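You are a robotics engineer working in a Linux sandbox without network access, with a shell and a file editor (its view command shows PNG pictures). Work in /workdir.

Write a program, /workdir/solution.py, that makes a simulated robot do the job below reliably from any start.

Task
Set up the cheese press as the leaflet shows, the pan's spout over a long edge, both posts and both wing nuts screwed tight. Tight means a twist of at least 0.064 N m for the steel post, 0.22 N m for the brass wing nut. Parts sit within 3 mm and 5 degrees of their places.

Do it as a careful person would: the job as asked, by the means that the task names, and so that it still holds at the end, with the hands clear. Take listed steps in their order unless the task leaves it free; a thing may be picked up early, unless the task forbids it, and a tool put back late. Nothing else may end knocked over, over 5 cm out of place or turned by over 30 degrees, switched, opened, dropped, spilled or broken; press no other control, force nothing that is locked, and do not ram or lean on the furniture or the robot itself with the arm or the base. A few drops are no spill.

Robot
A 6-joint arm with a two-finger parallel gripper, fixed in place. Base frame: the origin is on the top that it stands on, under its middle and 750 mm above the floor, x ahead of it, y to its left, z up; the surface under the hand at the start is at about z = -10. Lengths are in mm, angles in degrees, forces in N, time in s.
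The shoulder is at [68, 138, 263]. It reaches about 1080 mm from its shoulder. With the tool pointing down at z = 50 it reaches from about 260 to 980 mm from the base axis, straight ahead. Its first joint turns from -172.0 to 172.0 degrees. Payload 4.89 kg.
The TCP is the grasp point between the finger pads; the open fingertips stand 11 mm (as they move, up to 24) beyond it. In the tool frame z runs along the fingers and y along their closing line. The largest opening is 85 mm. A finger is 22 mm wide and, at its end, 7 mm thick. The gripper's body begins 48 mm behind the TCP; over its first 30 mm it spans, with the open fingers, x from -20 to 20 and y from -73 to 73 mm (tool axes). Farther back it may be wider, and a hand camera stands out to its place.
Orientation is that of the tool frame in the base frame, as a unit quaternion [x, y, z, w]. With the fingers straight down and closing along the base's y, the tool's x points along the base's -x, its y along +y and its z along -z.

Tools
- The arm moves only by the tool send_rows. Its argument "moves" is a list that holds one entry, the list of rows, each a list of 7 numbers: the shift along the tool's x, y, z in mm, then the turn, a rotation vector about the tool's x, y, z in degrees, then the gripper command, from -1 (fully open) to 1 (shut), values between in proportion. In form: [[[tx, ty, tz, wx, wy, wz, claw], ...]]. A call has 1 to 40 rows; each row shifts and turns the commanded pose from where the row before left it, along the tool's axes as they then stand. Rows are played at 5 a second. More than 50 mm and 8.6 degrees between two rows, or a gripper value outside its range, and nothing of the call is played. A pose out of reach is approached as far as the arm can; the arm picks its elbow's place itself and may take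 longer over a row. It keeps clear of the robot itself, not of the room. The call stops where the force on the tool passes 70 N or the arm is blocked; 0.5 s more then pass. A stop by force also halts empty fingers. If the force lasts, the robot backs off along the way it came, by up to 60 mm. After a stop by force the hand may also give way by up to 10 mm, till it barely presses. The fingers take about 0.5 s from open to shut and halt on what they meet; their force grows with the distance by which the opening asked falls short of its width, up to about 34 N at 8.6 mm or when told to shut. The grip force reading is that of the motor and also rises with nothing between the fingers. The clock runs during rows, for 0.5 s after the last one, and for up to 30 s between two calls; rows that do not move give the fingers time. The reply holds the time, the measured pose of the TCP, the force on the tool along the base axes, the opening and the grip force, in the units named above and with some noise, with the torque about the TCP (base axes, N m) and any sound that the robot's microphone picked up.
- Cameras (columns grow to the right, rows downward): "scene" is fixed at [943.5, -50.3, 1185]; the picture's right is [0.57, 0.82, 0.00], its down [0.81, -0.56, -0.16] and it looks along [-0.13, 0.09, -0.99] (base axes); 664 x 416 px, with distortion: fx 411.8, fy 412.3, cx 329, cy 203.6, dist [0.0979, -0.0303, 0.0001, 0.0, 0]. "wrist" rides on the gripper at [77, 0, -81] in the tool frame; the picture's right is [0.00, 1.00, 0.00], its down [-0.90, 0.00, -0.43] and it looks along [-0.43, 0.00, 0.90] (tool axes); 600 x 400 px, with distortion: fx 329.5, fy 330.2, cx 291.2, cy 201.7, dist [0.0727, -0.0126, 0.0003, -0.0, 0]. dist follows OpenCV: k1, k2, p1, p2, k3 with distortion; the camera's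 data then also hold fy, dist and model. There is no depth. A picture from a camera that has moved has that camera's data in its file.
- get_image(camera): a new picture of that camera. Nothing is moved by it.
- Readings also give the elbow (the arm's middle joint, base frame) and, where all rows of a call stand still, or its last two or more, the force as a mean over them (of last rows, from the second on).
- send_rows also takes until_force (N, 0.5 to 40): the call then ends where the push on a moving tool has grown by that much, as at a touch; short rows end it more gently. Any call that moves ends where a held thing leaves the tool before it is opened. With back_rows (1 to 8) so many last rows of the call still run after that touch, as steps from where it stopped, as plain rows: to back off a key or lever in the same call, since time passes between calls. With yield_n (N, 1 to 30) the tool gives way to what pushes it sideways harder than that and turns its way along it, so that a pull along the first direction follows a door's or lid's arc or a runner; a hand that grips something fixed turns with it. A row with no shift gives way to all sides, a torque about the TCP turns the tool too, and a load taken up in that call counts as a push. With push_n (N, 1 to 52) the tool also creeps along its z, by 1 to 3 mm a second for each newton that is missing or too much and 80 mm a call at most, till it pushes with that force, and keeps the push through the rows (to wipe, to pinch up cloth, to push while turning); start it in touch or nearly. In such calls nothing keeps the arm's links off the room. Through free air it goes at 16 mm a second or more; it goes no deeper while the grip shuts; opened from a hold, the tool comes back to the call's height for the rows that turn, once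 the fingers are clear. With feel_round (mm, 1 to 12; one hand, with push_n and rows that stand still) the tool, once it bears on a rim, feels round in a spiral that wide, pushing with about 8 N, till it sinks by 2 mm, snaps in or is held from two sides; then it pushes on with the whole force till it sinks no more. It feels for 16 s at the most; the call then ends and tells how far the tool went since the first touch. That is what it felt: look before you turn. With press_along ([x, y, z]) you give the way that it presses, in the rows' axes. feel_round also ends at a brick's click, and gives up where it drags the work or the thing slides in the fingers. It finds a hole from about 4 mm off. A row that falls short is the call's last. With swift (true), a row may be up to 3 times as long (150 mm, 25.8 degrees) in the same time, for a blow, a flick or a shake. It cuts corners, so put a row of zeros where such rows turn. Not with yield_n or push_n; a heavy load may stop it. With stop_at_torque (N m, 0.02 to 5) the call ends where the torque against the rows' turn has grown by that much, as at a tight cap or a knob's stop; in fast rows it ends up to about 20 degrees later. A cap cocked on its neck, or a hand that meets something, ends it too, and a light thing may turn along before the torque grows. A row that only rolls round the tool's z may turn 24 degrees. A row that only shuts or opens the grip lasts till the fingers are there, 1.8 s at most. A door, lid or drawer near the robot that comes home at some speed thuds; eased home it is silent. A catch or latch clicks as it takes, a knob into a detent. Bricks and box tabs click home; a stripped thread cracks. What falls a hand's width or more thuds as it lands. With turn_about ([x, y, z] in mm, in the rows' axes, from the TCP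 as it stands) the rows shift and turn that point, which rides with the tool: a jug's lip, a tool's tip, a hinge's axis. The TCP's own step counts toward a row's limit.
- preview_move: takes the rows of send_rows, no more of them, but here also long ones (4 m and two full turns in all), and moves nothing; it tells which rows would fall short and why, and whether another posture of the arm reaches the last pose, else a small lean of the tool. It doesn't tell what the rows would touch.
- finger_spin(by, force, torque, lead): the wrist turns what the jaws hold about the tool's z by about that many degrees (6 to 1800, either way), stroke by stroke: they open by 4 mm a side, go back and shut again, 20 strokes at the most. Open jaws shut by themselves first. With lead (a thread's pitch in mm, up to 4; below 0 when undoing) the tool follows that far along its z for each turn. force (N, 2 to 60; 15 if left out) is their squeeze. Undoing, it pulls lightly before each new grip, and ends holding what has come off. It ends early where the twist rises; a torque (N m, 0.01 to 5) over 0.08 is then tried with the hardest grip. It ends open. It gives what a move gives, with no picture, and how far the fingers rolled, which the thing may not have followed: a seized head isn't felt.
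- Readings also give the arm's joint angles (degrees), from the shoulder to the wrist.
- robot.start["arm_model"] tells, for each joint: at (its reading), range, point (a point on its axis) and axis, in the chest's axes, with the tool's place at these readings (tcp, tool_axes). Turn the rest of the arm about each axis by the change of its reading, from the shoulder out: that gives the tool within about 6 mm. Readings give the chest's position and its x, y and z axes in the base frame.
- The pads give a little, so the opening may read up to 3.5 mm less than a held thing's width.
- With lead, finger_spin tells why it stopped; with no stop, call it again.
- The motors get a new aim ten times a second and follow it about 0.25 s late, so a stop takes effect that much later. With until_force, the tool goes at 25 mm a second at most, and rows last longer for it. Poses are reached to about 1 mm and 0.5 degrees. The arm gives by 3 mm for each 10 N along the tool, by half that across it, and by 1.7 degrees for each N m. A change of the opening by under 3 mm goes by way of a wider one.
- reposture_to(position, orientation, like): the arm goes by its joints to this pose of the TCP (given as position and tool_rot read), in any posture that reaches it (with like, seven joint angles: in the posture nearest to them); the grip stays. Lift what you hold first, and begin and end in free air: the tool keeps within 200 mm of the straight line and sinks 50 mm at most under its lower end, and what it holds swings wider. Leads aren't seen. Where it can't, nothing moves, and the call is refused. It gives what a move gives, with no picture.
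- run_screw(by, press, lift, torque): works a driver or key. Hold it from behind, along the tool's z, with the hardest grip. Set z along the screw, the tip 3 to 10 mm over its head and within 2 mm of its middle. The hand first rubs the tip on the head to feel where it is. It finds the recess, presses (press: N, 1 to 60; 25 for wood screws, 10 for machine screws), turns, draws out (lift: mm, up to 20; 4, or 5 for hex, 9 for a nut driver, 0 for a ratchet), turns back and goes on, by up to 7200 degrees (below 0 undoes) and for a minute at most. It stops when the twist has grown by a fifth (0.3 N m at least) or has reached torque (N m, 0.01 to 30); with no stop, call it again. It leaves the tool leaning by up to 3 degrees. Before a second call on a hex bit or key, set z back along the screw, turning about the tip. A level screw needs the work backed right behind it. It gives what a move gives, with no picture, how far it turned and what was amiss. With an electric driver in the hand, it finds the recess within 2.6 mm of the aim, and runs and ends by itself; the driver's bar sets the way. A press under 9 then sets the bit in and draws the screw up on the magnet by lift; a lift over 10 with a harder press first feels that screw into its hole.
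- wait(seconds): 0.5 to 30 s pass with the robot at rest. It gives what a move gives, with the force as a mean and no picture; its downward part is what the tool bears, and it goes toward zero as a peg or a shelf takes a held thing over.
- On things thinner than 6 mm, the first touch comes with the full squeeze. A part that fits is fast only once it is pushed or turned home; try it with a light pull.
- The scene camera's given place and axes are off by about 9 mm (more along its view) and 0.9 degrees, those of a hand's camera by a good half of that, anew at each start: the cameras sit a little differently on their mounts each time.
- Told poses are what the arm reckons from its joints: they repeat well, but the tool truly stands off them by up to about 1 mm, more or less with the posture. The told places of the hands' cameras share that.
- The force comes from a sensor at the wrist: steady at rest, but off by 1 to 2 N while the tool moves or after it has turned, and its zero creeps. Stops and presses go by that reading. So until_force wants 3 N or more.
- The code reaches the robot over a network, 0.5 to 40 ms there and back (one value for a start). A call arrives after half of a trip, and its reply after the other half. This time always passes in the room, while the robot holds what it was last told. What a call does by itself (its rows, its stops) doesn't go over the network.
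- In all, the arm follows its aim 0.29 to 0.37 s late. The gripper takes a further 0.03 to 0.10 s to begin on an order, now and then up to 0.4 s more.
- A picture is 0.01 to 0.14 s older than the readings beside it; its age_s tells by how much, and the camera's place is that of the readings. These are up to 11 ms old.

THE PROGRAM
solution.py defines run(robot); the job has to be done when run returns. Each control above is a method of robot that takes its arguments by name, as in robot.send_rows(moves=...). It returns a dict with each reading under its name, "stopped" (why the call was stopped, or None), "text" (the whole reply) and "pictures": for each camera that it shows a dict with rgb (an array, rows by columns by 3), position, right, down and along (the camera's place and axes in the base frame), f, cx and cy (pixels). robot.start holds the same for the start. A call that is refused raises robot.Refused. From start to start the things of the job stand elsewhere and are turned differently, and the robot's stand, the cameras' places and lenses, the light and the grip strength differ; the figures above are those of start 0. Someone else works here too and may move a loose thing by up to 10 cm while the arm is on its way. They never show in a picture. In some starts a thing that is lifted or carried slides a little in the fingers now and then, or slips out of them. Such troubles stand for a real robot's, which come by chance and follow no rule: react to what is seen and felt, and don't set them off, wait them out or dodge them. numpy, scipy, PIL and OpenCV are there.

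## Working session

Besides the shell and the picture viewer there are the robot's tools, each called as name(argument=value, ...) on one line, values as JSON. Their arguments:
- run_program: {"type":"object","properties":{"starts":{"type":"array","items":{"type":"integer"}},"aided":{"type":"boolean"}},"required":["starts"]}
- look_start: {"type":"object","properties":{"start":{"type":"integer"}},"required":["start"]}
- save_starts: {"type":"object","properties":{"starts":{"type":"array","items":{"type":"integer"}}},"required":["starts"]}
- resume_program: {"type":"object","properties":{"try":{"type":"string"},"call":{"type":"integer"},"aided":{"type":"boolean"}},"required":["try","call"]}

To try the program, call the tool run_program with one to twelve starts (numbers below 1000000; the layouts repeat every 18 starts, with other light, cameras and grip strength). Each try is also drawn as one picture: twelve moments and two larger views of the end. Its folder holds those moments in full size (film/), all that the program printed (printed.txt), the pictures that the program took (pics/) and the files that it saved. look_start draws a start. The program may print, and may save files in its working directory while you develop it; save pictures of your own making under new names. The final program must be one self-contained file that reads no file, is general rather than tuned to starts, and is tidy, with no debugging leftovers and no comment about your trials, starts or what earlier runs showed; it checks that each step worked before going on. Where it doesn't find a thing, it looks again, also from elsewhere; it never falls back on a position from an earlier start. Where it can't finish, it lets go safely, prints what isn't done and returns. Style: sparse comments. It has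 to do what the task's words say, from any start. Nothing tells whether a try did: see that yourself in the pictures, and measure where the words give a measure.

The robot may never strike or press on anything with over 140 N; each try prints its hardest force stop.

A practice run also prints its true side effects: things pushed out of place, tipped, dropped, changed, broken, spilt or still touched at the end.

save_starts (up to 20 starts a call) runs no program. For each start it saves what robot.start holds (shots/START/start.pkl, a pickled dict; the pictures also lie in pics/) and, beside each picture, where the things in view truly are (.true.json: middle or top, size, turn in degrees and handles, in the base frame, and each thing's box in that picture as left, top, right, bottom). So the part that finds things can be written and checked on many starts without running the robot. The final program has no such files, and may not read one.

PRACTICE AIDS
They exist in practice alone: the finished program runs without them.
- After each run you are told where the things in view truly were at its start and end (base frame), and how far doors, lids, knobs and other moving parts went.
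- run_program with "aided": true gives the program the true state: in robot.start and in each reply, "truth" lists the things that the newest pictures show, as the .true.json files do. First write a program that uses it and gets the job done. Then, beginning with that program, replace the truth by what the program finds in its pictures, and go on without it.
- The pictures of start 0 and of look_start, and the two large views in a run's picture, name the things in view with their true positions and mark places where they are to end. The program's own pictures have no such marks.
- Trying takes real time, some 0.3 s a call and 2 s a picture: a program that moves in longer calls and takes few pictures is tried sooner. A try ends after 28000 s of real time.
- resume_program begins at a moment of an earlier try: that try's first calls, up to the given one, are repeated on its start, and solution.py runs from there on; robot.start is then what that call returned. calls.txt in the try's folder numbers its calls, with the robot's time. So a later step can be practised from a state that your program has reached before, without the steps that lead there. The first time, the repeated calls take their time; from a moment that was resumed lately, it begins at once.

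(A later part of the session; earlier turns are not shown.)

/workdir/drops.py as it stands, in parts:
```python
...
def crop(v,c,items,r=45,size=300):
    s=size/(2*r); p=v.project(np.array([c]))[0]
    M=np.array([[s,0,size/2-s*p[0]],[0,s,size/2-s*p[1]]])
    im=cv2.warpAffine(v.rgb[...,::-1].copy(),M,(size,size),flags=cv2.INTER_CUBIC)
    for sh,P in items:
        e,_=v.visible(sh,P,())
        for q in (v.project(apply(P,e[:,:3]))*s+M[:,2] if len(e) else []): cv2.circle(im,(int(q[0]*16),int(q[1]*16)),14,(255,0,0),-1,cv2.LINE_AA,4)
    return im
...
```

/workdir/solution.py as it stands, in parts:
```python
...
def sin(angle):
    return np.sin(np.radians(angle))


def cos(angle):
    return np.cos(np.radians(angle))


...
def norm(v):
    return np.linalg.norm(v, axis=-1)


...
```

run_program(starts=[144,145,146,147,148,149,151,153,155,157,158,161])

```text
start 144: the program ran to its end; ended at 1445 s after 820 calls; force stops 0; side effects: none; picture: runs/029_start144/film.png
truly, at the start (base frame, mm): marble press bed middle [710.0, -43.0, 9.0], turned 95.0 degrees; drip pan middle [821.0, -488.0, 8.0], turned 95.0 degrees; cheese mold middle [813.0, -257.0, 33.0], turned 95.0 degrees; follower disc middle [716.0, -349.0, 15.0], turned 95.0 degrees; pusher block middle [848.0, -363.0, 21.0], turned 95.0 degrees; maple press bar middle [868.0, 230.0, 14.0], turned 90.0 degrees; coil spring middle [745.0, 130.0, 14.0], turned 90.0 degrees; coil spring middle [745.0, 185.0, 14.0], turned 90.0 degrees; walnut yoke middle [804.0, 230.0, 12.0], turned 90.0 degrees; brass washer middle [866.0, 393.0, 8.0], turned 90.0 degrees; brass washer middle [806.0, 393.0, 8.0], turned 90.0 degrees; steel post middle [678.0, 310.0, 91.0], turned 90.0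 degrees; brass wing nut middle [745.0, 255.0, 9.0], turned 90.0 degrees; steel post middle [678.0, 390.0, 91.0], turned 90.0 degrees; brass wing nut middle [745.0, 340.0, 9.0], turned 90.0 degrees; cheese press leaflet middle [361.0, -150.0, 123.0], turned 90.0 degrees
truly, at the end (base frame, mm): marble press bed middle [710.0, -43.0, 9.0], turned 95.0 degrees; drip pan middle [721.0, -42.0, 25.0], turned 98.0 degrees; cheese mold middle [710.0, -44.0, 54.0], turned 71.0 degrees; follower disc middle [710.0, -44.0, 77.0], turned 130.0 degrees; pusher block middle [709.0, -44.0, 93.0], turned 130.0 degrees; maple press bar middle [710.0, -44.0, 123.0], turned -85.0 degrees; walnut yoke middle [710.0, -44.0, 169.0], turned -85.0 degrees; brass washer middle [702.0, 52.0, 177.0], turned 27.0 degrees; brass washer middle [718.0, -139.0, 178.0], turned 32.0 degrees; steel post middle [718.0, -138.0, 108.0], turned 65.0 degrees; brass wing nut middle [702.0, 51.0, 191.0], turned -125.0 degrees; steel post middle [702.0, 51.0, 108.0], turned 65.0 degrees; brass wing nut middle [718.0, -138.0, 191.0], turned -8.0 degrees
fitting the nut: it left the fingers
The press is set up and tight.

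start 145: the program ran to its end; ended at 1606 s after 897 calls; force stops 0; side effects: none; picture: runs/029_start145/film.png
truly, at the start (base frame, mm): marble press bed middle [622.0, 94.0, 19.0], turned 42.0 degrees; drip pan middle [348.0, -269.0, 18.0], turned 45.0 degrees; cheese mold middle [522.0, -117.0, 43.0], turned 45.0 degrees; follower disc middle [389.0, -100.0, 25.0], turned 45.0 degrees; pusher block middle [462.0, -211.0, 31.0], turned 45.0 degrees; maple press bar middle [918.0, 185.0, 24.0], turned 45.0 degrees; coil spring middle [760.0, 201.0, 24.0], turned 45.0 degrees; coil spring middle [799.0, 240.0, 24.0], turned 45.0 degrees; walnut yoke middle [873.0, 230.0, 22.0], turned 45.0 degrees; brass washer middle [1032.0, 302.0, 18.0], turned 45.0 degrees; brass washer middle [989.0, 344.0, 18.0], turned 45.0 degrees; steel post middle [840.0, 376.0, 101.0], turned 45.0 degrees; brass wing nut middle [849.0, 290.0, 19.0], turned 45.0 degrees; steel post middle [897.0, 433.0, 101.0], turned 45.0 degrees; brass wing nut middle [909.0, 350.0, 19.0], turned 45.0 degrees; cheese press leaflet middle [329.0, 294.0, 133.0], turned 59.0 degrees
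truly, at the end (base frame, mm): marble press bed middle [621.0, 94.0, 19.0], turned 42.0 degrees; drip pan middle [629.0, 87.0, 35.0], turned 42.0 degrees; cheese mold middle [621.0, 95.0, 64.0], turned 88.0 degrees; follower disc middle [621.0, 95.0, 87.0], turned 57.0 degrees; pusher block middle [621.0, 95.0, 103.0], turned 49.0 degrees; maple press bar middle [621.0, 95.0, 133.0], turned 42.0 degrees; walnut yoke middle [621.0, 95.0, 179.0], turned 42.0 degrees; brass washer middle [692.0, 159.0, 187.0], turned -30.0 degrees; brass washer middle [551.0, 31.0, 188.0], turned -30.0 degrees; steel post middle [551.0, 31.0, 118.0], turned -3.0 degrees; brass wing nut middle [551.0, 31.0, 201.0], turned -65.0 degrees; steel post middle [692.0, 158.0, 118.0], turned -33.0 degrees; brass wing nut middle [692.0, 158.0, 201.0], turned -163.0 degrees
fitting the bar: it left the fingers
fitting the spring: it left the fingers
The press is set up and tight.

start 146: the program ran to its end; ended at 1512 s after 860 calls; force stops 0; side effects: none; picture: runs/029_start146/film.png
truly, at the start (base frame, mm): marble press bed middle [735.0, -50.0, 9.0], turned 90.0 degrees; drip pan middle [803.0, -496.0, 8.0], turned 93.0 degrees; cheese mold middle [803.0, -266.0, 33.0], turned 93.0 degrees; follower disc middle [703.0, -354.0, 15.0], turned 93.0 degrees; pusher block middle [834.0, -372.0, 21.0], turned 93.0 degrees; maple press bar middle [868.0, 230.0, 14.0], turned 90.0 degrees; coil spring middle [745.0, 130.0, 14.0], turned 90.0 degrees; coil spring middle [745.0, 185.0, 14.0], turned 90.0 degrees; walnut yoke middle [804.0, 230.0, 12.0], turned 90.0 degrees; brass washer middle [866.0, 393.0, 8.0], turned 90.0 degrees; brass washer middle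 [806.0, 393.0, 8.0], turned 90.0 degrees; steel post middle [678.0, 310.0, 91.0], turned 90.0 degrees; brass wing nut middle [745.0, 255.0, 9.0], turned 90.0 degrees; steel post middle [678.0, 390.0, 91.0], turned 90.0 degrees; brass wing nut middle [745.0, 340.0, 9.0], turned 90.0 degrees; curd board middle [760.0, -390.0, -6.0], turned 93.0 degrees
truly, at the end (base frame, mm): marble press bed middle [735.0, -50.0, 9.0], turned 90.0 degrees; drip pan middle [746.0, -50.0, 25.0], turned 90.0 degrees; cheese mold middle [736.0, -51.0, 54.0], turned 64.0 degrees; follower disc middle [735.0, -51.0, 77.0], turned 123.0 degrees; pusher block middle [735.0, -50.0, 93.0], turned 124.0 degrees; maple press bar middle [734.0, -50.0, 123.0], turned -90.0 degrees; walnut yoke middle [735.0, -50.0, 169.0], turned -90.0 degrees; brass washer middle [735.0, 45.0, 177.0], turned 22.0 degrees; brass washer middle [734.0, -145.0, 178.0], turned 23.0 degrees; steel post middle [734.0, -145.0, 108.0], turned 60.0 degrees; brass wing nut middle [735.0, 45.0, 191.0], turned -105.0 degrees; steel post middle [735.0, 45.0, 108.0], turned 60.0 degrees; brass wing nut middle [734.0, -145.0, 191.0], turned -45.0 degrees
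fitting the pan: it left the fingers
fitting the pan: it left the fingers
The press is set up and tight.

start 147: the program ran to its end; ended at 1588 s after 945 calls; force stops 0; side effects: none; picture: runs/029_start147/film.png
truly, at the start (base frame, mm): marble press bed middle [733.0, -39.0, 9.0], turned 88.0 degrees; drip pan middle [815.0, -486.0, 8.0], turned 99.0 degrees; cheese mold middle [792.0, -257.0, 33.0], turned 99.0 degrees; follower disc middle [702.0, -354.0, 15.0], turned 99.0 degrees; pusher block middle [834.0, -359.0, 21.0], turned 99.0 degrees; maple press bar middle [868.0, 230.0, 14.0], turned 90.0 degrees; coil spring middle [745.0, 130.0, 14.0], turned 90.0 degrees; coil spring middle [745.0, 185.0, 14.0], turned 90.0 degrees; walnut yoke middle [804.0, 230.0, 12.0], turned 90.0 degrees; brass washer middle [866.0, 393.0, 8.0], turned 90.0 degrees; brass washer middle [806.0, 393.0, 8.0], turned 90.0 degrees; steel post middle [678.0, 310.0, 91.0], turned 90.0 degrees; brass wing nut middle [745.0, 255.0, 9.0], turned 90.0 degrees; steel post middle [678.0, 390.0, 91.0], turned 90.0 degrees; brass wing nut middle [745.0, 340.0, 9.0], turned 90.0 degrees; press parts board middle [773.0, 265.0, 0.0], turned 90.0 degrees
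truly, at the end (base frame, mm): marble press bed middle [732.0, -38.0, 9.0], turned 88.0 degrees; drip pan middle [744.0, -40.0, 25.0], turned 87.0 degrees; cheese mold middle [732.0, -39.0, 53.0], turned 65.0 degrees; follower disc middle [732.0, -39.0, 77.0], turned 127.0 degrees; pusher block middle [733.0, -39.0, 93.0], turned 127.0 degrees; maple press bar middle [732.0, -37.0, 123.0], turned 88.0 degrees; coil spring middle [735.0, 58.0, 147.0], turned 178.0 degrees; walnut yoke middle [732.0, -38.0, 169.0], turned -92.0 degrees; brass washer middle [736.0, 57.0, 177.0], turned 24.0 degrees; brass washer middle [728.0, -133.0, 177.0], turned 20.0 degrees; steel post middle [736.0, 57.0, 108.0], turned 14.0 degrees; brass wing nut middle [736.0, 57.0, 191.0], turned -104.0 degrees; steel post middle [728.0, -133.0, 108.0], turned 58.0 degrees; brass wing nut middle [728.0, -133.0, 191.0], turned -67.0 degrees
fitting the post: it left the fingers
fitting the bar: it left the fingers
The press is set up and tight.

start 148: the program ran to its end; ended at 1403 s after 849 calls; force stops 0; side effects: none; picture: runs/029_start148/film.png
truly, at the start (base frame, mm): marble press bed middle [746.0, -48.0, 9.0], turned 91.0 degrees; drip pan middle [796.0, -501.0, 8.0], turned 83.0 degrees; cheese mold middle [839.0, -274.0, 33.0], turned 83.0 degrees; follower disc middle [724.0, -342.0, 15.0], turned 83.0 degrees; pusher block middle [850.0, -385.0, 21.0], turned 83.0 degrees; maple press bar middle [868.0, 230.0, 14.0], turned 90.0 degrees; coil spring middle [745.0, 130.0, 14.0], turned 90.0 degrees; coil spring middle [745.0, 185.0, 14.0], turned 90.0 degrees; walnut yoke middle [804.0, 230.0, 12.0], turned 90.0 degrees; brass washer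 middle [866.0, 393.0, 8.0], turned 90.0 degrees; brass washer middle [806.0, 393.0, 8.0], turned 90.0 degrees; steel post middle [678.0, 310.0, 91.0], turned 90.0 degrees; brass wing nut middle [745.0, 255.0, 9.0], turned 90.0 degrees; steel post middle [678.0, 390.0, 91.0], turned 90.0 degrees; brass wing nut middle [745.0, 340.0, 9.0], turned 90.0 degrees; cheese press leaflet middle [358.0, 1.0, 123.0], turned 79.0 degrees
truly, at the end (base frame, mm): marble press bed middle [746.0, -48.0, 9.0], turned 91.0 degrees; drip pan middle [756.0, -47.0, 25.0], turned 91.0 degrees; cheese mold middle [746.0, -47.0, 53.0], turned 52.0 degrees; follower disc middle [745.0, -47.0, 77.0], turned 114.0 degrees; pusher block middle [745.0, -46.0, 93.0], turned 114.0 degrees; maple press bar middle [746.0, -48.0, 123.0], turned -89.0 degrees; walnut yoke middle [746.0, -48.0, 169.0], turned -89.0 degrees; brass washer middle [743.0, 47.0, 177.0], turned 28.0 degrees; brass washer middle [747.0, -143.0, 177.0], turned 29.0 degrees; steel post middle [748.0, -143.0, 108.0], turned 61.0 degrees; brass wing nut middle [744.0, 47.0, 191.0], turned -97.0 degrees; steel post middle [744.0, 47.0, 108.0], turned 61.0 degrees; brass wing nut middle [748.0, -143.0, 191.0], turned -65.0 degrees
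fitting the spring: it is not where it was
fitting the spring: it left the fingers
The press is set up and tight.

start 149: the program ran to its end; ended at 1363 s after 808 calls; force stops 0; side effects: none; picture: runs/029_start149/film.png
truly, at the start (base frame, mm): marble press bed middle [719.0, -43.0, 9.0], turned 87.0 degrees; drip pan middle [802.0, -499.0, 8.0], turned 94.0 degrees; cheese mold middle [801.0, -268.0, 33.0], turned 94.0 degrees; follower disc middle [702.0, -357.0, 15.0], turned 94.0 degrees; pusher block middle [833.0, -375.0, 21.0], turned 94.0 degrees; maple press bar middle [868.0, 230.0, 14.0], turned 90.0 degrees; coil spring middle [745.0, 130.0, 14.0], turned 90.0 degrees; coil spring middle [745.0, 185.0, 14.0], turned 90.0 degrees; walnut yoke middle [804.0, 230.0, 12.0], turned 90.0 degrees; brass washer middle [866.0, 393.0, 8.0], turned 90.0 degrees; brass washer middle [806.0, 393.0, 8.0], turned 90.0 degrees; steel post middle [678.0, 310.0, 91.0], turned 90.0 degrees; brass wing nut middle [745.0, 255.0, 9.0], turned 90.0 degrees; steel post middle [678.0, 390.0, 91.0], turned 90.0 degrees; brass wing nut middle [745.0, 340.0, 9.0], turned 90.0 degrees; gingham napkin middle [291.0, 347.0, 10.0], its own corners [[385.0, 295.0, -9.0], [348.0, 393.0, -9.0], [285.0, 472.0, -9.0], [173.0, 292.0, -8.0]], 23% lying open
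truly, at the end (base frame, mm): marble press bed middle [719.0, -43.0, 9.0], turned 87.0 degrees; drip pan middle [730.0, -44.0, 25.0], turned 88.0 degrees; cheese mold middle [718.0, -43.0, 53.0], turned 62.0 degrees; follower disc middle [718.0, -43.0, 77.0], turned 121.0 degrees; pusher block middle [718.0, -43.0, 93.0], turned 121.0 degrees; maple press bar middle [719.0, -42.0, 123.0], turned -93.0 degrees; coil spring middle [722.0, 52.0, 147.0], turned 177.0 degrees; coil spring middle [714.0, -137.0, 147.0], turned 27.0 degrees; walnut yoke middle [718.0, -43.0, 169.0], turned -93.0 degrees; brass washer middle [723.0, 53.0, 177.0], turned 24.0 degrees; brass washer middle [713.0, -138.0, 177.0], turned 23.0 degrees; steel post middle [714.0, -138.0, 108.0], turned 57.0 degrees; brass wing nut middle [723.0, 52.0, 191.0], turned -96.0 degrees; steel post middle [723.0, 52.0, 108.0], turned 57.0 degrees; brass wing nut middle [714.0, -138.0, 191.0], turned -84.0 degrees
The press is set up and tight.

start 151: the program ran to its end; ended at 1473 s after 882 calls; force stops 0; side effects: none; picture: runs/029_start151/film.png
truly, at the start (base frame, mm): marble press bed middle [631.0, 83.0, 19.0], turned 46.0 degrees; drip pan middle [337.0, -269.0, 18.0], turned 39.0 degrees; cheese mold middle [523.0, -133.0, 43.0], turned 39.0 degrees; follower disc middle [393.0, -104.0, 25.0], turned 39.0 degrees; pusher block middle [455.0, -221.0, 31.0], turned 39.0 degrees; maple press bar middle [918.0, 185.0, 24.0], turned 45.0 degrees; coil spring middle [760.0, 201.0, 24.0], turned 45.0 degrees; coil spring middle [799.0, 240.0, 24.0], turned 45.0 degrees; walnut yoke middle [873.0, 230.0, 22.0], turned 45.0 degrees; brass washer middle [1032.0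, 302.0, 18.0], turned 45.0 degrees; brass washer middle [989.0, 344.0, 18.0], turned 45.0 degrees; steel post middle [840.0, 376.0, 101.0], turned 45.0 degrees; brass wing nut middle [849.0, 290.0, 19.0], turned 45.0 degrees; steel post middle [897.0, 433.0, 101.0], turned 45.0 degrees; brass wing nut middle [909.0, 350.0, 19.0], turned 45.0 degrees; cheese press leaflet middle [408.0, 377.0, 133.0], turned 33.0 degrees
truly, at the end (base frame, mm): marble press bed middle [631.0, 84.0, 19.0], turned 46.0 degrees; drip pan middle [623.0, 93.0, 35.0], turned -134.0 degrees; cheese mold middle [631.0, 84.0, 64.0], turned 86.0 degrees; follower disc middle [632.0, 84.0, 87.0], turned -9.0 degrees; pusher block middle [632.0, 84.0, 103.0], turned 55.0 degrees; maple press bar middle [630.0, 83.0, 133.0], turned 46.0 degrees; coil spring middle [697.0, 152.0, 157.0], turned 151.0 degrees; coil spring middle [564.0, 16.0, 157.0], turned 1.0 degrees; walnut yoke middle [630.0, 83.0, 179.0], turned 46.0 degrees; brass washer middle [697.0, 153.0, 187.0], turned -28.0 degrees; brass washer middle [564.0, 15.0, 188.0], turned -29.0 degrees; steel post middle [565.0, 16.0, 118.0], turned 1.0 degrees; brass wing nut middle [565.0, 16.0, 201.0], turned -95.0 degrees; steel post middle [697.0, 152.0, 118.0], turned -29.0 degrees; brass wing nut middle [697.0, 152.0, 201.0], turned -141.0 degrees
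fitting the follower: it left the fingers
The press is set up and tight.

start 153: the program ran to its end; ended at 1503 s after 875 calls; force stops 0; side effects: none; picture: runs/029_start153/film.png
truly, at the start (base frame, mm): marble press bed middle [632.0, 79.0, 19.0], turned 47.0 degrees; drip pan middle [368.0, -280.0, 18.0], turned 44.0 degrees; cheese mold middle [543.0, -129.0, 43.0], turned 44.0 degrees; follower disc middle [411.0, -111.0, 25.0], turned 44.0 degrees; pusher block middle [482.0, -223.0, 31.0], turned 44.0 degrees; maple press bar middle [918.0, 185.0, 24.0], turned 45.0 degrees; coil spring middle [760.0, 202.0, 24.0], turned 45.0 degrees; coil spring middle [799.0, 240.0, 24.0], turned 45.0 degrees; walnut yoke middle [873.0, 231.0, 22.0], turned 45.0 degrees; brass washer middle [1032.0, 302.0, 18.0], turned 45.0 degrees; brass washer middle [989.0, 344.0, 18.0], turned 45.0 degrees; steel post middle [840.0, 376.0, 101.0], turned 45.0 degrees; brass wing nut middle [849.0, 290.0, 19.0], turned 45.0 degrees; steel post middle [897.0, 433.0, 101.0], turned 45.0 degrees; brass wing nut middle [909.0, 350.0, 19.0], turned 45.0 degrees; cheese press leaflet middle [351.0, 306.0, 133.0], turned 55.0 degrees
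truly, at the end (base frame, mm): marble press bed middle [631.0, 79.0, 19.0], turned 47.0 degrees; drip pan middle [638.0, 70.0, 35.0], turned 47.0 degrees; cheese mold middle [630.0, 78.0, 64.0], turned 91.0 degrees; follower disc middle [630.0, 79.0, 87.0], turned 64.0 degrees; pusher block middle [630.0, 78.0, 103.0], turned 62.0 degrees; maple press bar middle [630.0, 79.0, 133.0], turned 47.0 degrees; coil spring middle [696.0, 150.0, 157.0], turned 152.0 degrees; coil spring middle [565.0, 9.0, 157.0], turned 3.0 degrees; walnut yoke middle [631.0, 80.0, 179.0], turned 47.0 degrees; brass washer middle [696.0, 149.0, 187.0], turned -26.0 degrees; brass washer middle [566.0, 9.0, 188.0], turned -30.0 degrees; steel post middle [567.0, 9.0, 118.0], turned 2.0 degrees; brass wing nut middle [567.0, 9.0, 201.0], turned -93.0 degrees; steel post middle [696.0, 149.0, 118.0], turned -28.0 degrees; brass wing nut middle [696.0, 149.0, 201.0], turned -143.0 degrees
fitting the follower: it is not where it was
The press is set up and tight.

start 155: the program ran to its end; ended at 1360 s after 819 calls; force stops 0; side effects: none; picture: runs/029_start155/film.png
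truly, at the start (base frame, mm): marble press bed middle [656.0, 57.0, 19.0], turned 48.0 degrees; drip pan middle [370.0, -276.0, 18.0], turned 46.0 degrees; cheese mold middle [539.0, -120.0, 43.0], turned 46.0 degrees; follower disc middle [407.0, -106.0, 25.0], turned 46.0 degrees; pusher block middle [482.0, -215.0, 31.0], turned 46.0 degrees; maple press bar middle [918.0, 185.0, 24.0], turned 45.0 degrees; coil spring middle [760.0, 202.0, 24.0], turned 45.0 degrees; coil spring middle [799.0, 240.0, 24.0], turned 45.0 degrees; walnut yoke middle [873.0, 231.0, 22.0], turned 45.0 degrees; brass washer middle [1032.0, 302.0, 18.0], turned 45.0 degrees; brass washer middle [989.0, 344.0, 18.0], turned 45.0 degrees; steel post middle [840.0, 376.0, 101.0], turned 45.0 degrees; brass wing nut middle [849.0, 290.0, 19.0], turned 45.0 degrees; steel post middle [897.0, 433.0, 101.0], turned 45.0 degrees; brass wing nut middle [909.0, 350.0, 19.0], turned 45.0 degrees; cheese press leaflet middle [314.0, 309.0, 133.0], turned 29.0 degrees
truly, at the end (base frame, mm): marble press bed middle [656.0, 58.0, 19.0], turned 48.0 degrees; drip pan middle [665.0, 50.0, 35.0], turned 47.0 degrees; cheese mold middle [656.0, 58.0, 64.0], turned 152.0 degrees; follower disc middle [656.0, 58.0, 87.0], turned 64.0 degrees; pusher block middle [657.0, 58.0, 103.0], turned 62.0 degrees; maple press bar middle [656.0, 57.0, 133.0], turned 47.0 degrees; walnut yoke middle [656.0, 57.0, 179.0], turned 48.0 degrees; brass washer middle [720.0, 128.0, 187.0], turned -28.0 degrees; brass washer middle [591.0, -12.0, 187.0], turned -61.0 degrees; steel post middle [592.0, -12.0, 118.0], turned 2.0 degrees; brass wing nut middle [592.0, -12.0, 201.0], turned -108.0 degrees; steel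 post middle [720.0, 128.0, 118.0], turned -27.0 degrees; brass wing nut middle [720.0, 128.0, 201.0], turned -139.0 degrees
fitting the pusher: the fingers did not close on it
The press is set up and tight.

start 157: the program ran to its end; ended at 1585 s after 1017 calls; force stops 0; side effects: none; picture: runs/029_start157/film.png
truly, at the start (base frame, mm): marble press bed middle [612.0, 111.0, 19.0], turned 46.0 degrees; drip pan middle [347.0, -267.0, 18.0], turned 40.0 degrees; cheese mold middle [532.0, -130.0, 43.0], turned 40.0 degrees; follower disc middle [402.0, -102.0, 25.0], turned 40.0 degrees; pusher block middle [466.0, -218.0, 31.0], turned 40.0 degrees; maple press bar middle [918.0, 185.0, 24.0], turned 45.0 degrees; coil spring middle [760.0, 202.0, 24.0], turned 45.0 degrees; coil spring middle [799.0, 240.0, 24.0], turned 45.0 degrees; walnut yoke middle [873.0, 231.0, 22.0], turned 45.0 degrees; brass washer middle [1032.0, 302.0, 18.0], turned 45.0 degrees; brass washer middle [989.0, 344.0, 18.0], turned 45.0 degrees; steel post middle [840.0, 376.0, 101.0], turned 45.0 degrees; brass wing nut middle [849.0, 290.0, 19.0], turned 45.0 degrees; steel post middle [897.0, 433.0, 101.0], turned 45.0 degrees; brass wing nut middle [909.0, 350.0, 19.0], turned 45.0 degrees; curd board middle [407.0, -170.0, 4.0], turned 40.0 degrees
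truly, at the end (base frame, mm): marble press bed middle [611.0, 113.0, 19.0], turned 45.0 degrees; drip pan middle [618.0, 105.0, 35.0], turned 44.0 degrees; cheese mold middle [611.0, 114.0, 63.0], turned 86.0 degrees; follower disc middle [611.0, 115.0, 87.0], turned 56.0 degrees; pusher block middle [612.0, 115.0, 103.0], turned 55.0 degrees; maple press bar middle [610.0, 112.0, 133.0], turned 46.0 degrees; walnut yoke middle [610.0, 113.0, 179.0], turned 45.0 degrees; brass washer middle [678.0, 181.0, 187.0], turned 148.0 degrees; brass washer middle [544.0, 45.0, 187.0], turned -26.0 degrees; steel post middle [544.0, 45.0, 118.0], turned 0.0 degrees; brass wing nut middle [544.0, 45.0, 201.0], turned -111.0 degrees; steel post middle [678.0, 180.0, 118.0], turned -30.0 degrees; brass wing nut middle [678.0, 180.0, 201.0], turned -148.0 degrees; cheese press leaflet middle [369.0, 291.0, 133.0], turned 37.0 degrees
The press is set up and tight.

start 158: the program ran to its end; ended at 1953 s after 1215 calls; force stops 0; side effects: none; picture: runs/029_start158/film.png
truly, at the start (base frame, mm): marble press bed middle [664.0, 56.0, 19.0], turned 43.0 degrees; drip pan middle [350.0, -270.0, 18.0], turned 41.0 degrees; cheese mold middle [532.0, -128.0, 43.0], turned 41.0 degrees; follower disc middle [401.0, -103.0, 25.0], turned 41.0 degrees; pusher block middle [467.0, -218.0, 31.0], turned 41.0 degrees; maple press bar middle [918.0, 185.0, 24.0], turned 45.0 degrees; coil spring middle [760.0, 201.0, 24.0], turned 45.0 degrees; coil spring middle [799.0, 240.0, 24.0], turned 45.0 degrees; walnut yoke middle [873.0, 230.0, 22.0], turned 45.0 degrees; brass washer middle [1032.0, 302.0, 18.0], turned 45.0 degrees; brass washer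 middle [989.0, 344.0, 18.0], turned 45.0 degrees; steel post middle [840.0, 376.0, 101.0], turned 45.0 degrees; brass wing nut middle [849.0, 290.0, 19.0], turned 45.0 degrees; steel post middle [897.0, 433.0, 101.0], turned 45.0 degrees; brass wing nut middle [909.0, 350.0, 19.0], turned 45.0 degrees; cheese press leaflet middle [366.0, 305.0, 133.0], turned 43.0 degrees
truly, at the end (base frame, mm): marble press bed middle [663.0, 56.0, 19.0], turned 42.0 degrees; drip pan middle [656.0, 65.0, 35.0], turned -138.0 degrees; cheese mold middle [664.0, 57.0, 64.0], turned 144.0 degrees; follower disc middle [664.0, 57.0, 87.0], turned 53.0 degrees; pusher block middle [664.0, 57.0, 103.0], turned 26.0 degrees; maple press bar middle [662.0, 57.0, 133.0], turned 42.0 degrees; walnut yoke middle [662.0, 57.0, 179.0], turned 42.0 degrees; brass washer middle [733.0, 120.0, 187.0], turned -28.0 degrees; brass washer middle [592.0, -7.0, 188.0], turned -58.0 degrees; steel post middle [592.0, -7.0, 118.0], turned -3.0 degrees; brass wing nut middle [592.0, -7.0, 201.0], turned -98.0 degrees; steel post middle [734.0, 120.0, 118.0], turned 26.0 degrees; brass wing nut middle [734.0, 120.0, 201.0], turned -147.0 degrees
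fitting the post: it left the fingers
fitting the pusher: the fingers did not close on it
fitting the spring: it left the fingers
fitting the spring: there is no way to grip it
fitting the nut: it left the fingers
The press is set up and tight.

start 161: the program ran to its end; ended at 1646 s after 923 calls; force stops 0; side effects: none; picture: runs/029_start161/film.png
truly, at the start (base frame, mm): marble press bed middle [632.0, 85.0, 19.0], turned 43.0 degrees; drip pan middle [342.0, -276.0, 18.0], turned 42.0 degrees; cheese mold middle [523.0, -134.0, 43.0], turned 42.0 degrees; follower disc middle [392.0, -110.0, 25.0], turned 42.0 degrees; pusher block middle [459.0, -224.0, 31.0], turned 42.0 degrees; maple press bar middle [918.0, 185.0, 24.0], turned 45.0 degrees; coil spring middle [760.0, 202.0, 24.0], turned 45.0 degrees; coil spring middle [799.0, 240.0, 24.0], turned 45.0 degrees; walnut yoke middle [873.0, 231.0, 22.0], turned 45.0 degrees; brass washer middle [1032.0, 302.0, 18.0], turned 45.0 degrees; brass washer middle [989.0, 344.0, 18.0], turned 45.0 degrees; steel post middle [840.0, 376.0, 101.0], turned 45.0 degrees; brass wing nut middle [849.0, 290.0, 19.0], turned 45.0 degrees; steel post middle [897.0, 433.0, 101.0], turned 45.0 degrees; brass wing nut middle [909.0, 350.0, 19.0], turned 45.0 degrees; cheese press leaflet middle [332.0, 305.0, 133.0], turned 56.0 degrees
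truly, at the end (base frame, mm): marble press bed middle [631.0, 84.0, 19.0], turned 43.0 degrees; drip pan middle [623.0, 93.0, 35.0], turned -136.0 degrees; cheese mold middle [630.0, 85.0, 64.0], turned 85.0 degrees; follower disc middle [630.0, 85.0, 87.0], turned 55.0 degrees; pusher block middle [630.0, 85.0, 103.0], turned 55.0 degrees; maple press bar middle [630.0, 85.0, 133.0], turned 43.0 degrees; walnut yoke middle [629.0, 84.0, 179.0], turned 43.0 degrees; brass washer middle [700.0, 149.0, 187.0], turned -31.0 degrees; brass washer middle [561.0, 19.0, 188.0], turned -31.0 degrees; steel post middle [562.0, 19.0, 118.0], turned -2.0 degrees; brass wing nut middle [562.0, 19.0, 201.0], turned -47.0 degrees; steel post middle [700.0, 149.0, 118.0], turned -32.0 degrees; brass wing nut middle [700.0, 149.0, 201.0], turned 180.0 degrees
fitting the pan: it is not where it was
fitting the pan: it has to be taken in another way
The press is set up and tight.
```

```bash
cd /workdir && cmp solution.py final_029.py && echo "solution.py = tested build" && python3 - <<'E'
import numpy as np
# bed(x,y,yaw), pan(x,y,yaw), mold, follower, pusher, bar(x,y,yaw), yoke(x,y,yaw), washers
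R={144:[(710,-43,95),(721,-42,98),(710,-44),(710,-44),(709,-44),(710,-44,-85),(710,-44,-85),(702,52),(718,-139)],
145:[(621,94,42),(629,87,42),(621,95),(621,95),(621,95),(621,95,42),(621,95,42),(692,159),(551,31)],
146:[(735,-50,90),(746,-50,90),(736,-51),(735,-51),(735,-50),(734,-50,-90),(735,-50,-90),(735,45),(734,-145)],
147:[(732,-38,88),(744,-40,87),(732,-39),(732,-39),(733,-39),(732,-37,88),(732,-38,-92),(736,57),(728,-133)],
148:[(746,-48,91),(756,-47,91),(746,-47),(745,-47),(745,-46),(746,-48,-89),(746,-48,-89),(743,47),(747,-143)],
149:[(719,-43,87),(730,-44,88),(718,-43),(718,-43),(718,-43),(719,-42,-93),(718,-43,-93),(723,53),(713,-138)],
151:[(631,84,46),(623,93,-134),(631,84),(632,84),(632,84),(630,83,46),(630,83,46),(697,153),(564,15)],
153:[(631,79,47),(638,70,47),(630,78),(630,79),(630,78),(630,79,47),(631,80,47),(696,149),(566,9)],
155:[(656,58,48),(665,50,47),(656,58),(656,58),(657,58),(656,57,47),(656,57,48),(720,128),(591,-12)],
157:[(611,113,45),(618,105,44),(611,114),(611,115),(612,115),(610,112,46),(610,113,45),(678,181),(544,45)],
158:[(663,56,42),(656,65,-138),(664,57),(664,57),(664,57),(662,57,42),(662,57,42),(733,120),(592,-7)],
161:[(631,84,43),(623,93,-136),(630,85),(630,85),(630,85),(630,85,43),(629,84,43),(700,149),(561,19)]}
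for s,(b,p,*r) in R.items():
    c=np.array(b[:2]); u=lambda a:np.array([np.cos(np.radians(a)),np.sin(np.radians(a))])
    d=[np.linalg.norm(p[:2]+11.5*u(p[2]+90)-c)]+[np.linalg.norm(x[:2]-c) for x in r[:5]]+[np.linalg.norm(w-c-k*95*u(b[2])) for w,k in zip(r[5:],(1,-1))]
    a=[abs((x[2]-b[2]+90)%180-90) for x in (p,r[3],r[4])]
    print(s,'max off %.1f mm, max turn %d'%(max(d),max(a)))
E
ls runs/029_start157/film; cat runs/029_*/printed.txt | sort | uniq -c; grep -l "left the fingers" runs/029_*/printed.txt | wc -l
python3 - <<'E'
from PIL import Image
import glob
for f in sorted(glob.glob('/workdir/runs/029_start157/film/*'))[-3:]: print(f, Image.open(f).size)
print(Image.open('/workdir/runs/029_start157/film.png').size)
E
```

```text
solution.py = tested build
144 max off 1.4 mm, max turn 3
145 max off 1.6 mm, max turn 0
146 max off 1.4 mm, max turn 0
147 max off 1.5 mm, max turn 1
148 max off 2.2 mm, max turn 0
149 max off 1.5 mm, max turn 1
151 max off 1.4 mm, max turn 0
153 max off 1.8 mm, max turn 0
155 max off 1.6 mm, max turn 1
157 max off 2.2 mm, max turn 1
158 max off 1.4 mm, max turn 0
161 max off 2.0 mm, max turn 1
00_0s.png
01_38s.png
02_114s.png
03_164s.png
04_259s.png
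05_360s.png
06_561s.png
07_772s.png
08_950s.png
09_1111s.png
10_1368s.png
11_1585s.png
     12 The press is set up and tight.
      2 fitting the bar: it left the fingers
      1 fitting the follower: it is not where it was
      1 fitting the follower: it left the fingers
      2 fitting the nut: it left the fingers
      1 fitting the pan: it has to be taken in another way
      1 fitting the pan: it is not where it was
      2 fitting the pan: it left the fingers
      2 fitting the post: it left the fingers
      2 fitting the pusher: the fingers did not close on it
      1 fitting the spring: it is not where it was
      3 fitting the spring: it left the fingers
      1 fitting the spring: there is no way to grip it
7
/workdir/runs/029_start157/film/09_1111s.png (640, 400)
/workdir/runs/029_start157/film/10_1368s.png (640, 400)
/workdir/runs/029_start157/film/11_1585s.png (640, 400)
(1280, 1000)
```

View /workdir/runs/029_start158/film.png

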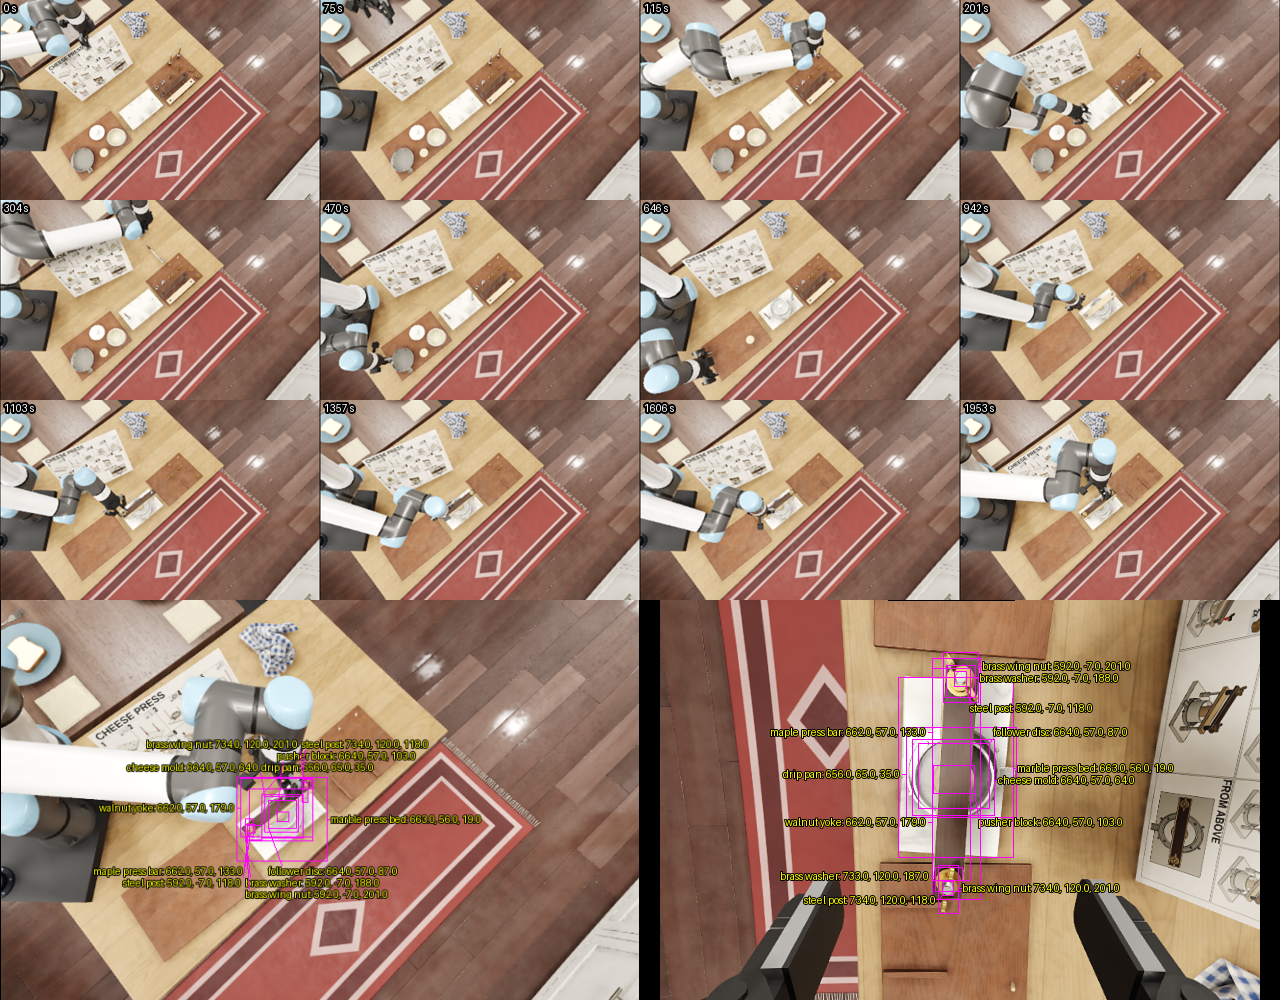

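```bash
cd /workdir && python3 - <<'E'
from PIL import Image, ImageDraw
import glob
S=[144,145,146,147,148,149,151,153,155,157,158,161]
W,H=260,240
out=Image.new('RGB',(6*W,4*H))
for i,s in enumerate(S):
    fs=sorted(glob.glob(f'runs/029_start{s}/pics/*wrist.png')+glob.glob(f'runs/029_start{s}/pics/*wrist.jpg'),key=lambda f:int(f.split('/')[-1].split('_')[0]))
    print(s,len(fs),fs[-1:] )
    for k,f in enumerate((fs[-5],fs[-2])):
        im=Image.open(f).convert('RGB').crop((161,80,421,320)); ImageDraw.Draw(im).text((3,3),f'{s}',fill=(255,0,0))
        n=2*i+k; out.paste(im,(n%6*W,n//6*H))
out.save('v/ends_029.png')
E
```

```text
144 129 ['runs/029_start144/pics/876_wrist.png']
145 148 ['runs/029_start145/pics/957_wrist.png']
146 137 ['runs/029_start146/pics/914_wrist.png']
147 140 ['runs/029_start147/pics/1000_wrist.png']
148 136 ['runs/029_start148/pics/905_wrist.png']
149 124 ['runs/029_start149/pics/863_wrist.png']
151 131 ['runs/029_start151/pics/939_wrist.png']
153 143 ['runs/029_start153/pics/932_wrist.png']
155 128 ['runs/029_start155/pics/874_wrist.png']
157 130 ['runs/029_start157/pics/1077_wrist.png']
158 166 ['runs/029_start158/pics/1276_wrist.png']
161 144 ['runs/029_start161/pics/982_wrist.png']
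```

View /workdir/v/ends_029.png

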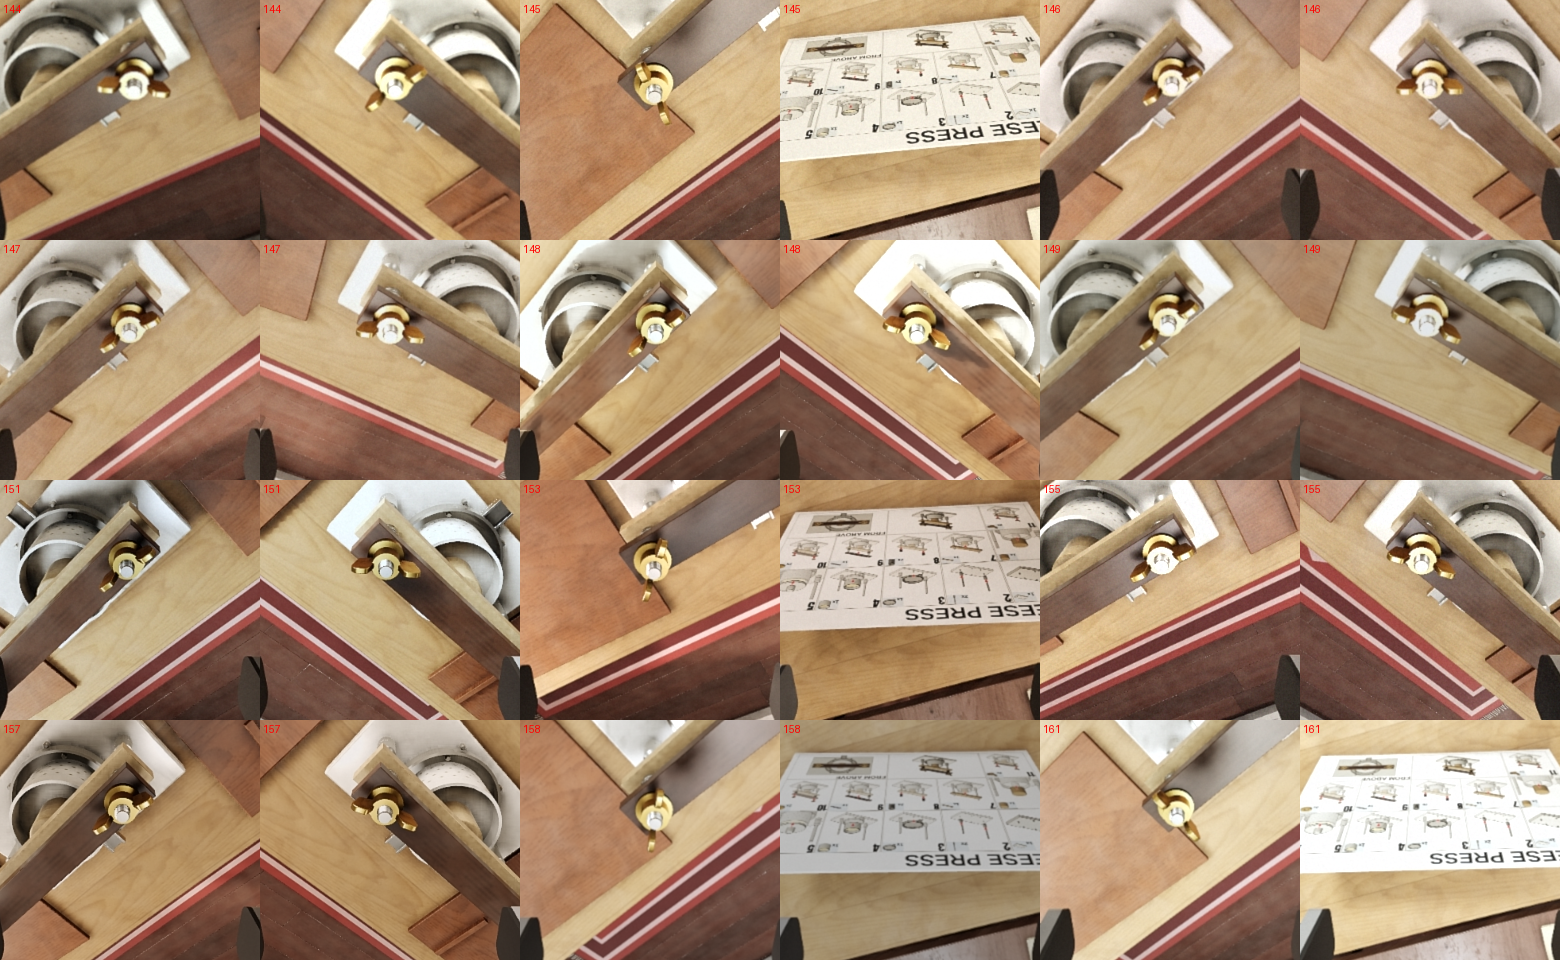

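```bash
cd /workdir && cmp solution.py final_029.py && echo same; grep -nE "open\(|pickle|truth|imwrite|np\.(load|save)" solution.py; grep -nE "^(import|from) |print\(" solution.py
```

```text
same
6:from collections import namedtuple
7:from contextlib import suppress
8:from functools import lru_cache
9:from itertools import islice, permutations, product
11:import cv2
12:import numpy as np
13:from scipy.spatial import KDTree
14:from scipy.spatial.transform import Rotation
1872:                print(f'{name}: {trouble}')
1905:        print(f'Stopped: {trouble}')
1908:    print('Not done: ' + ', '.join(job.undone()) if job.undone() else 'The press is set up and tight.')
```

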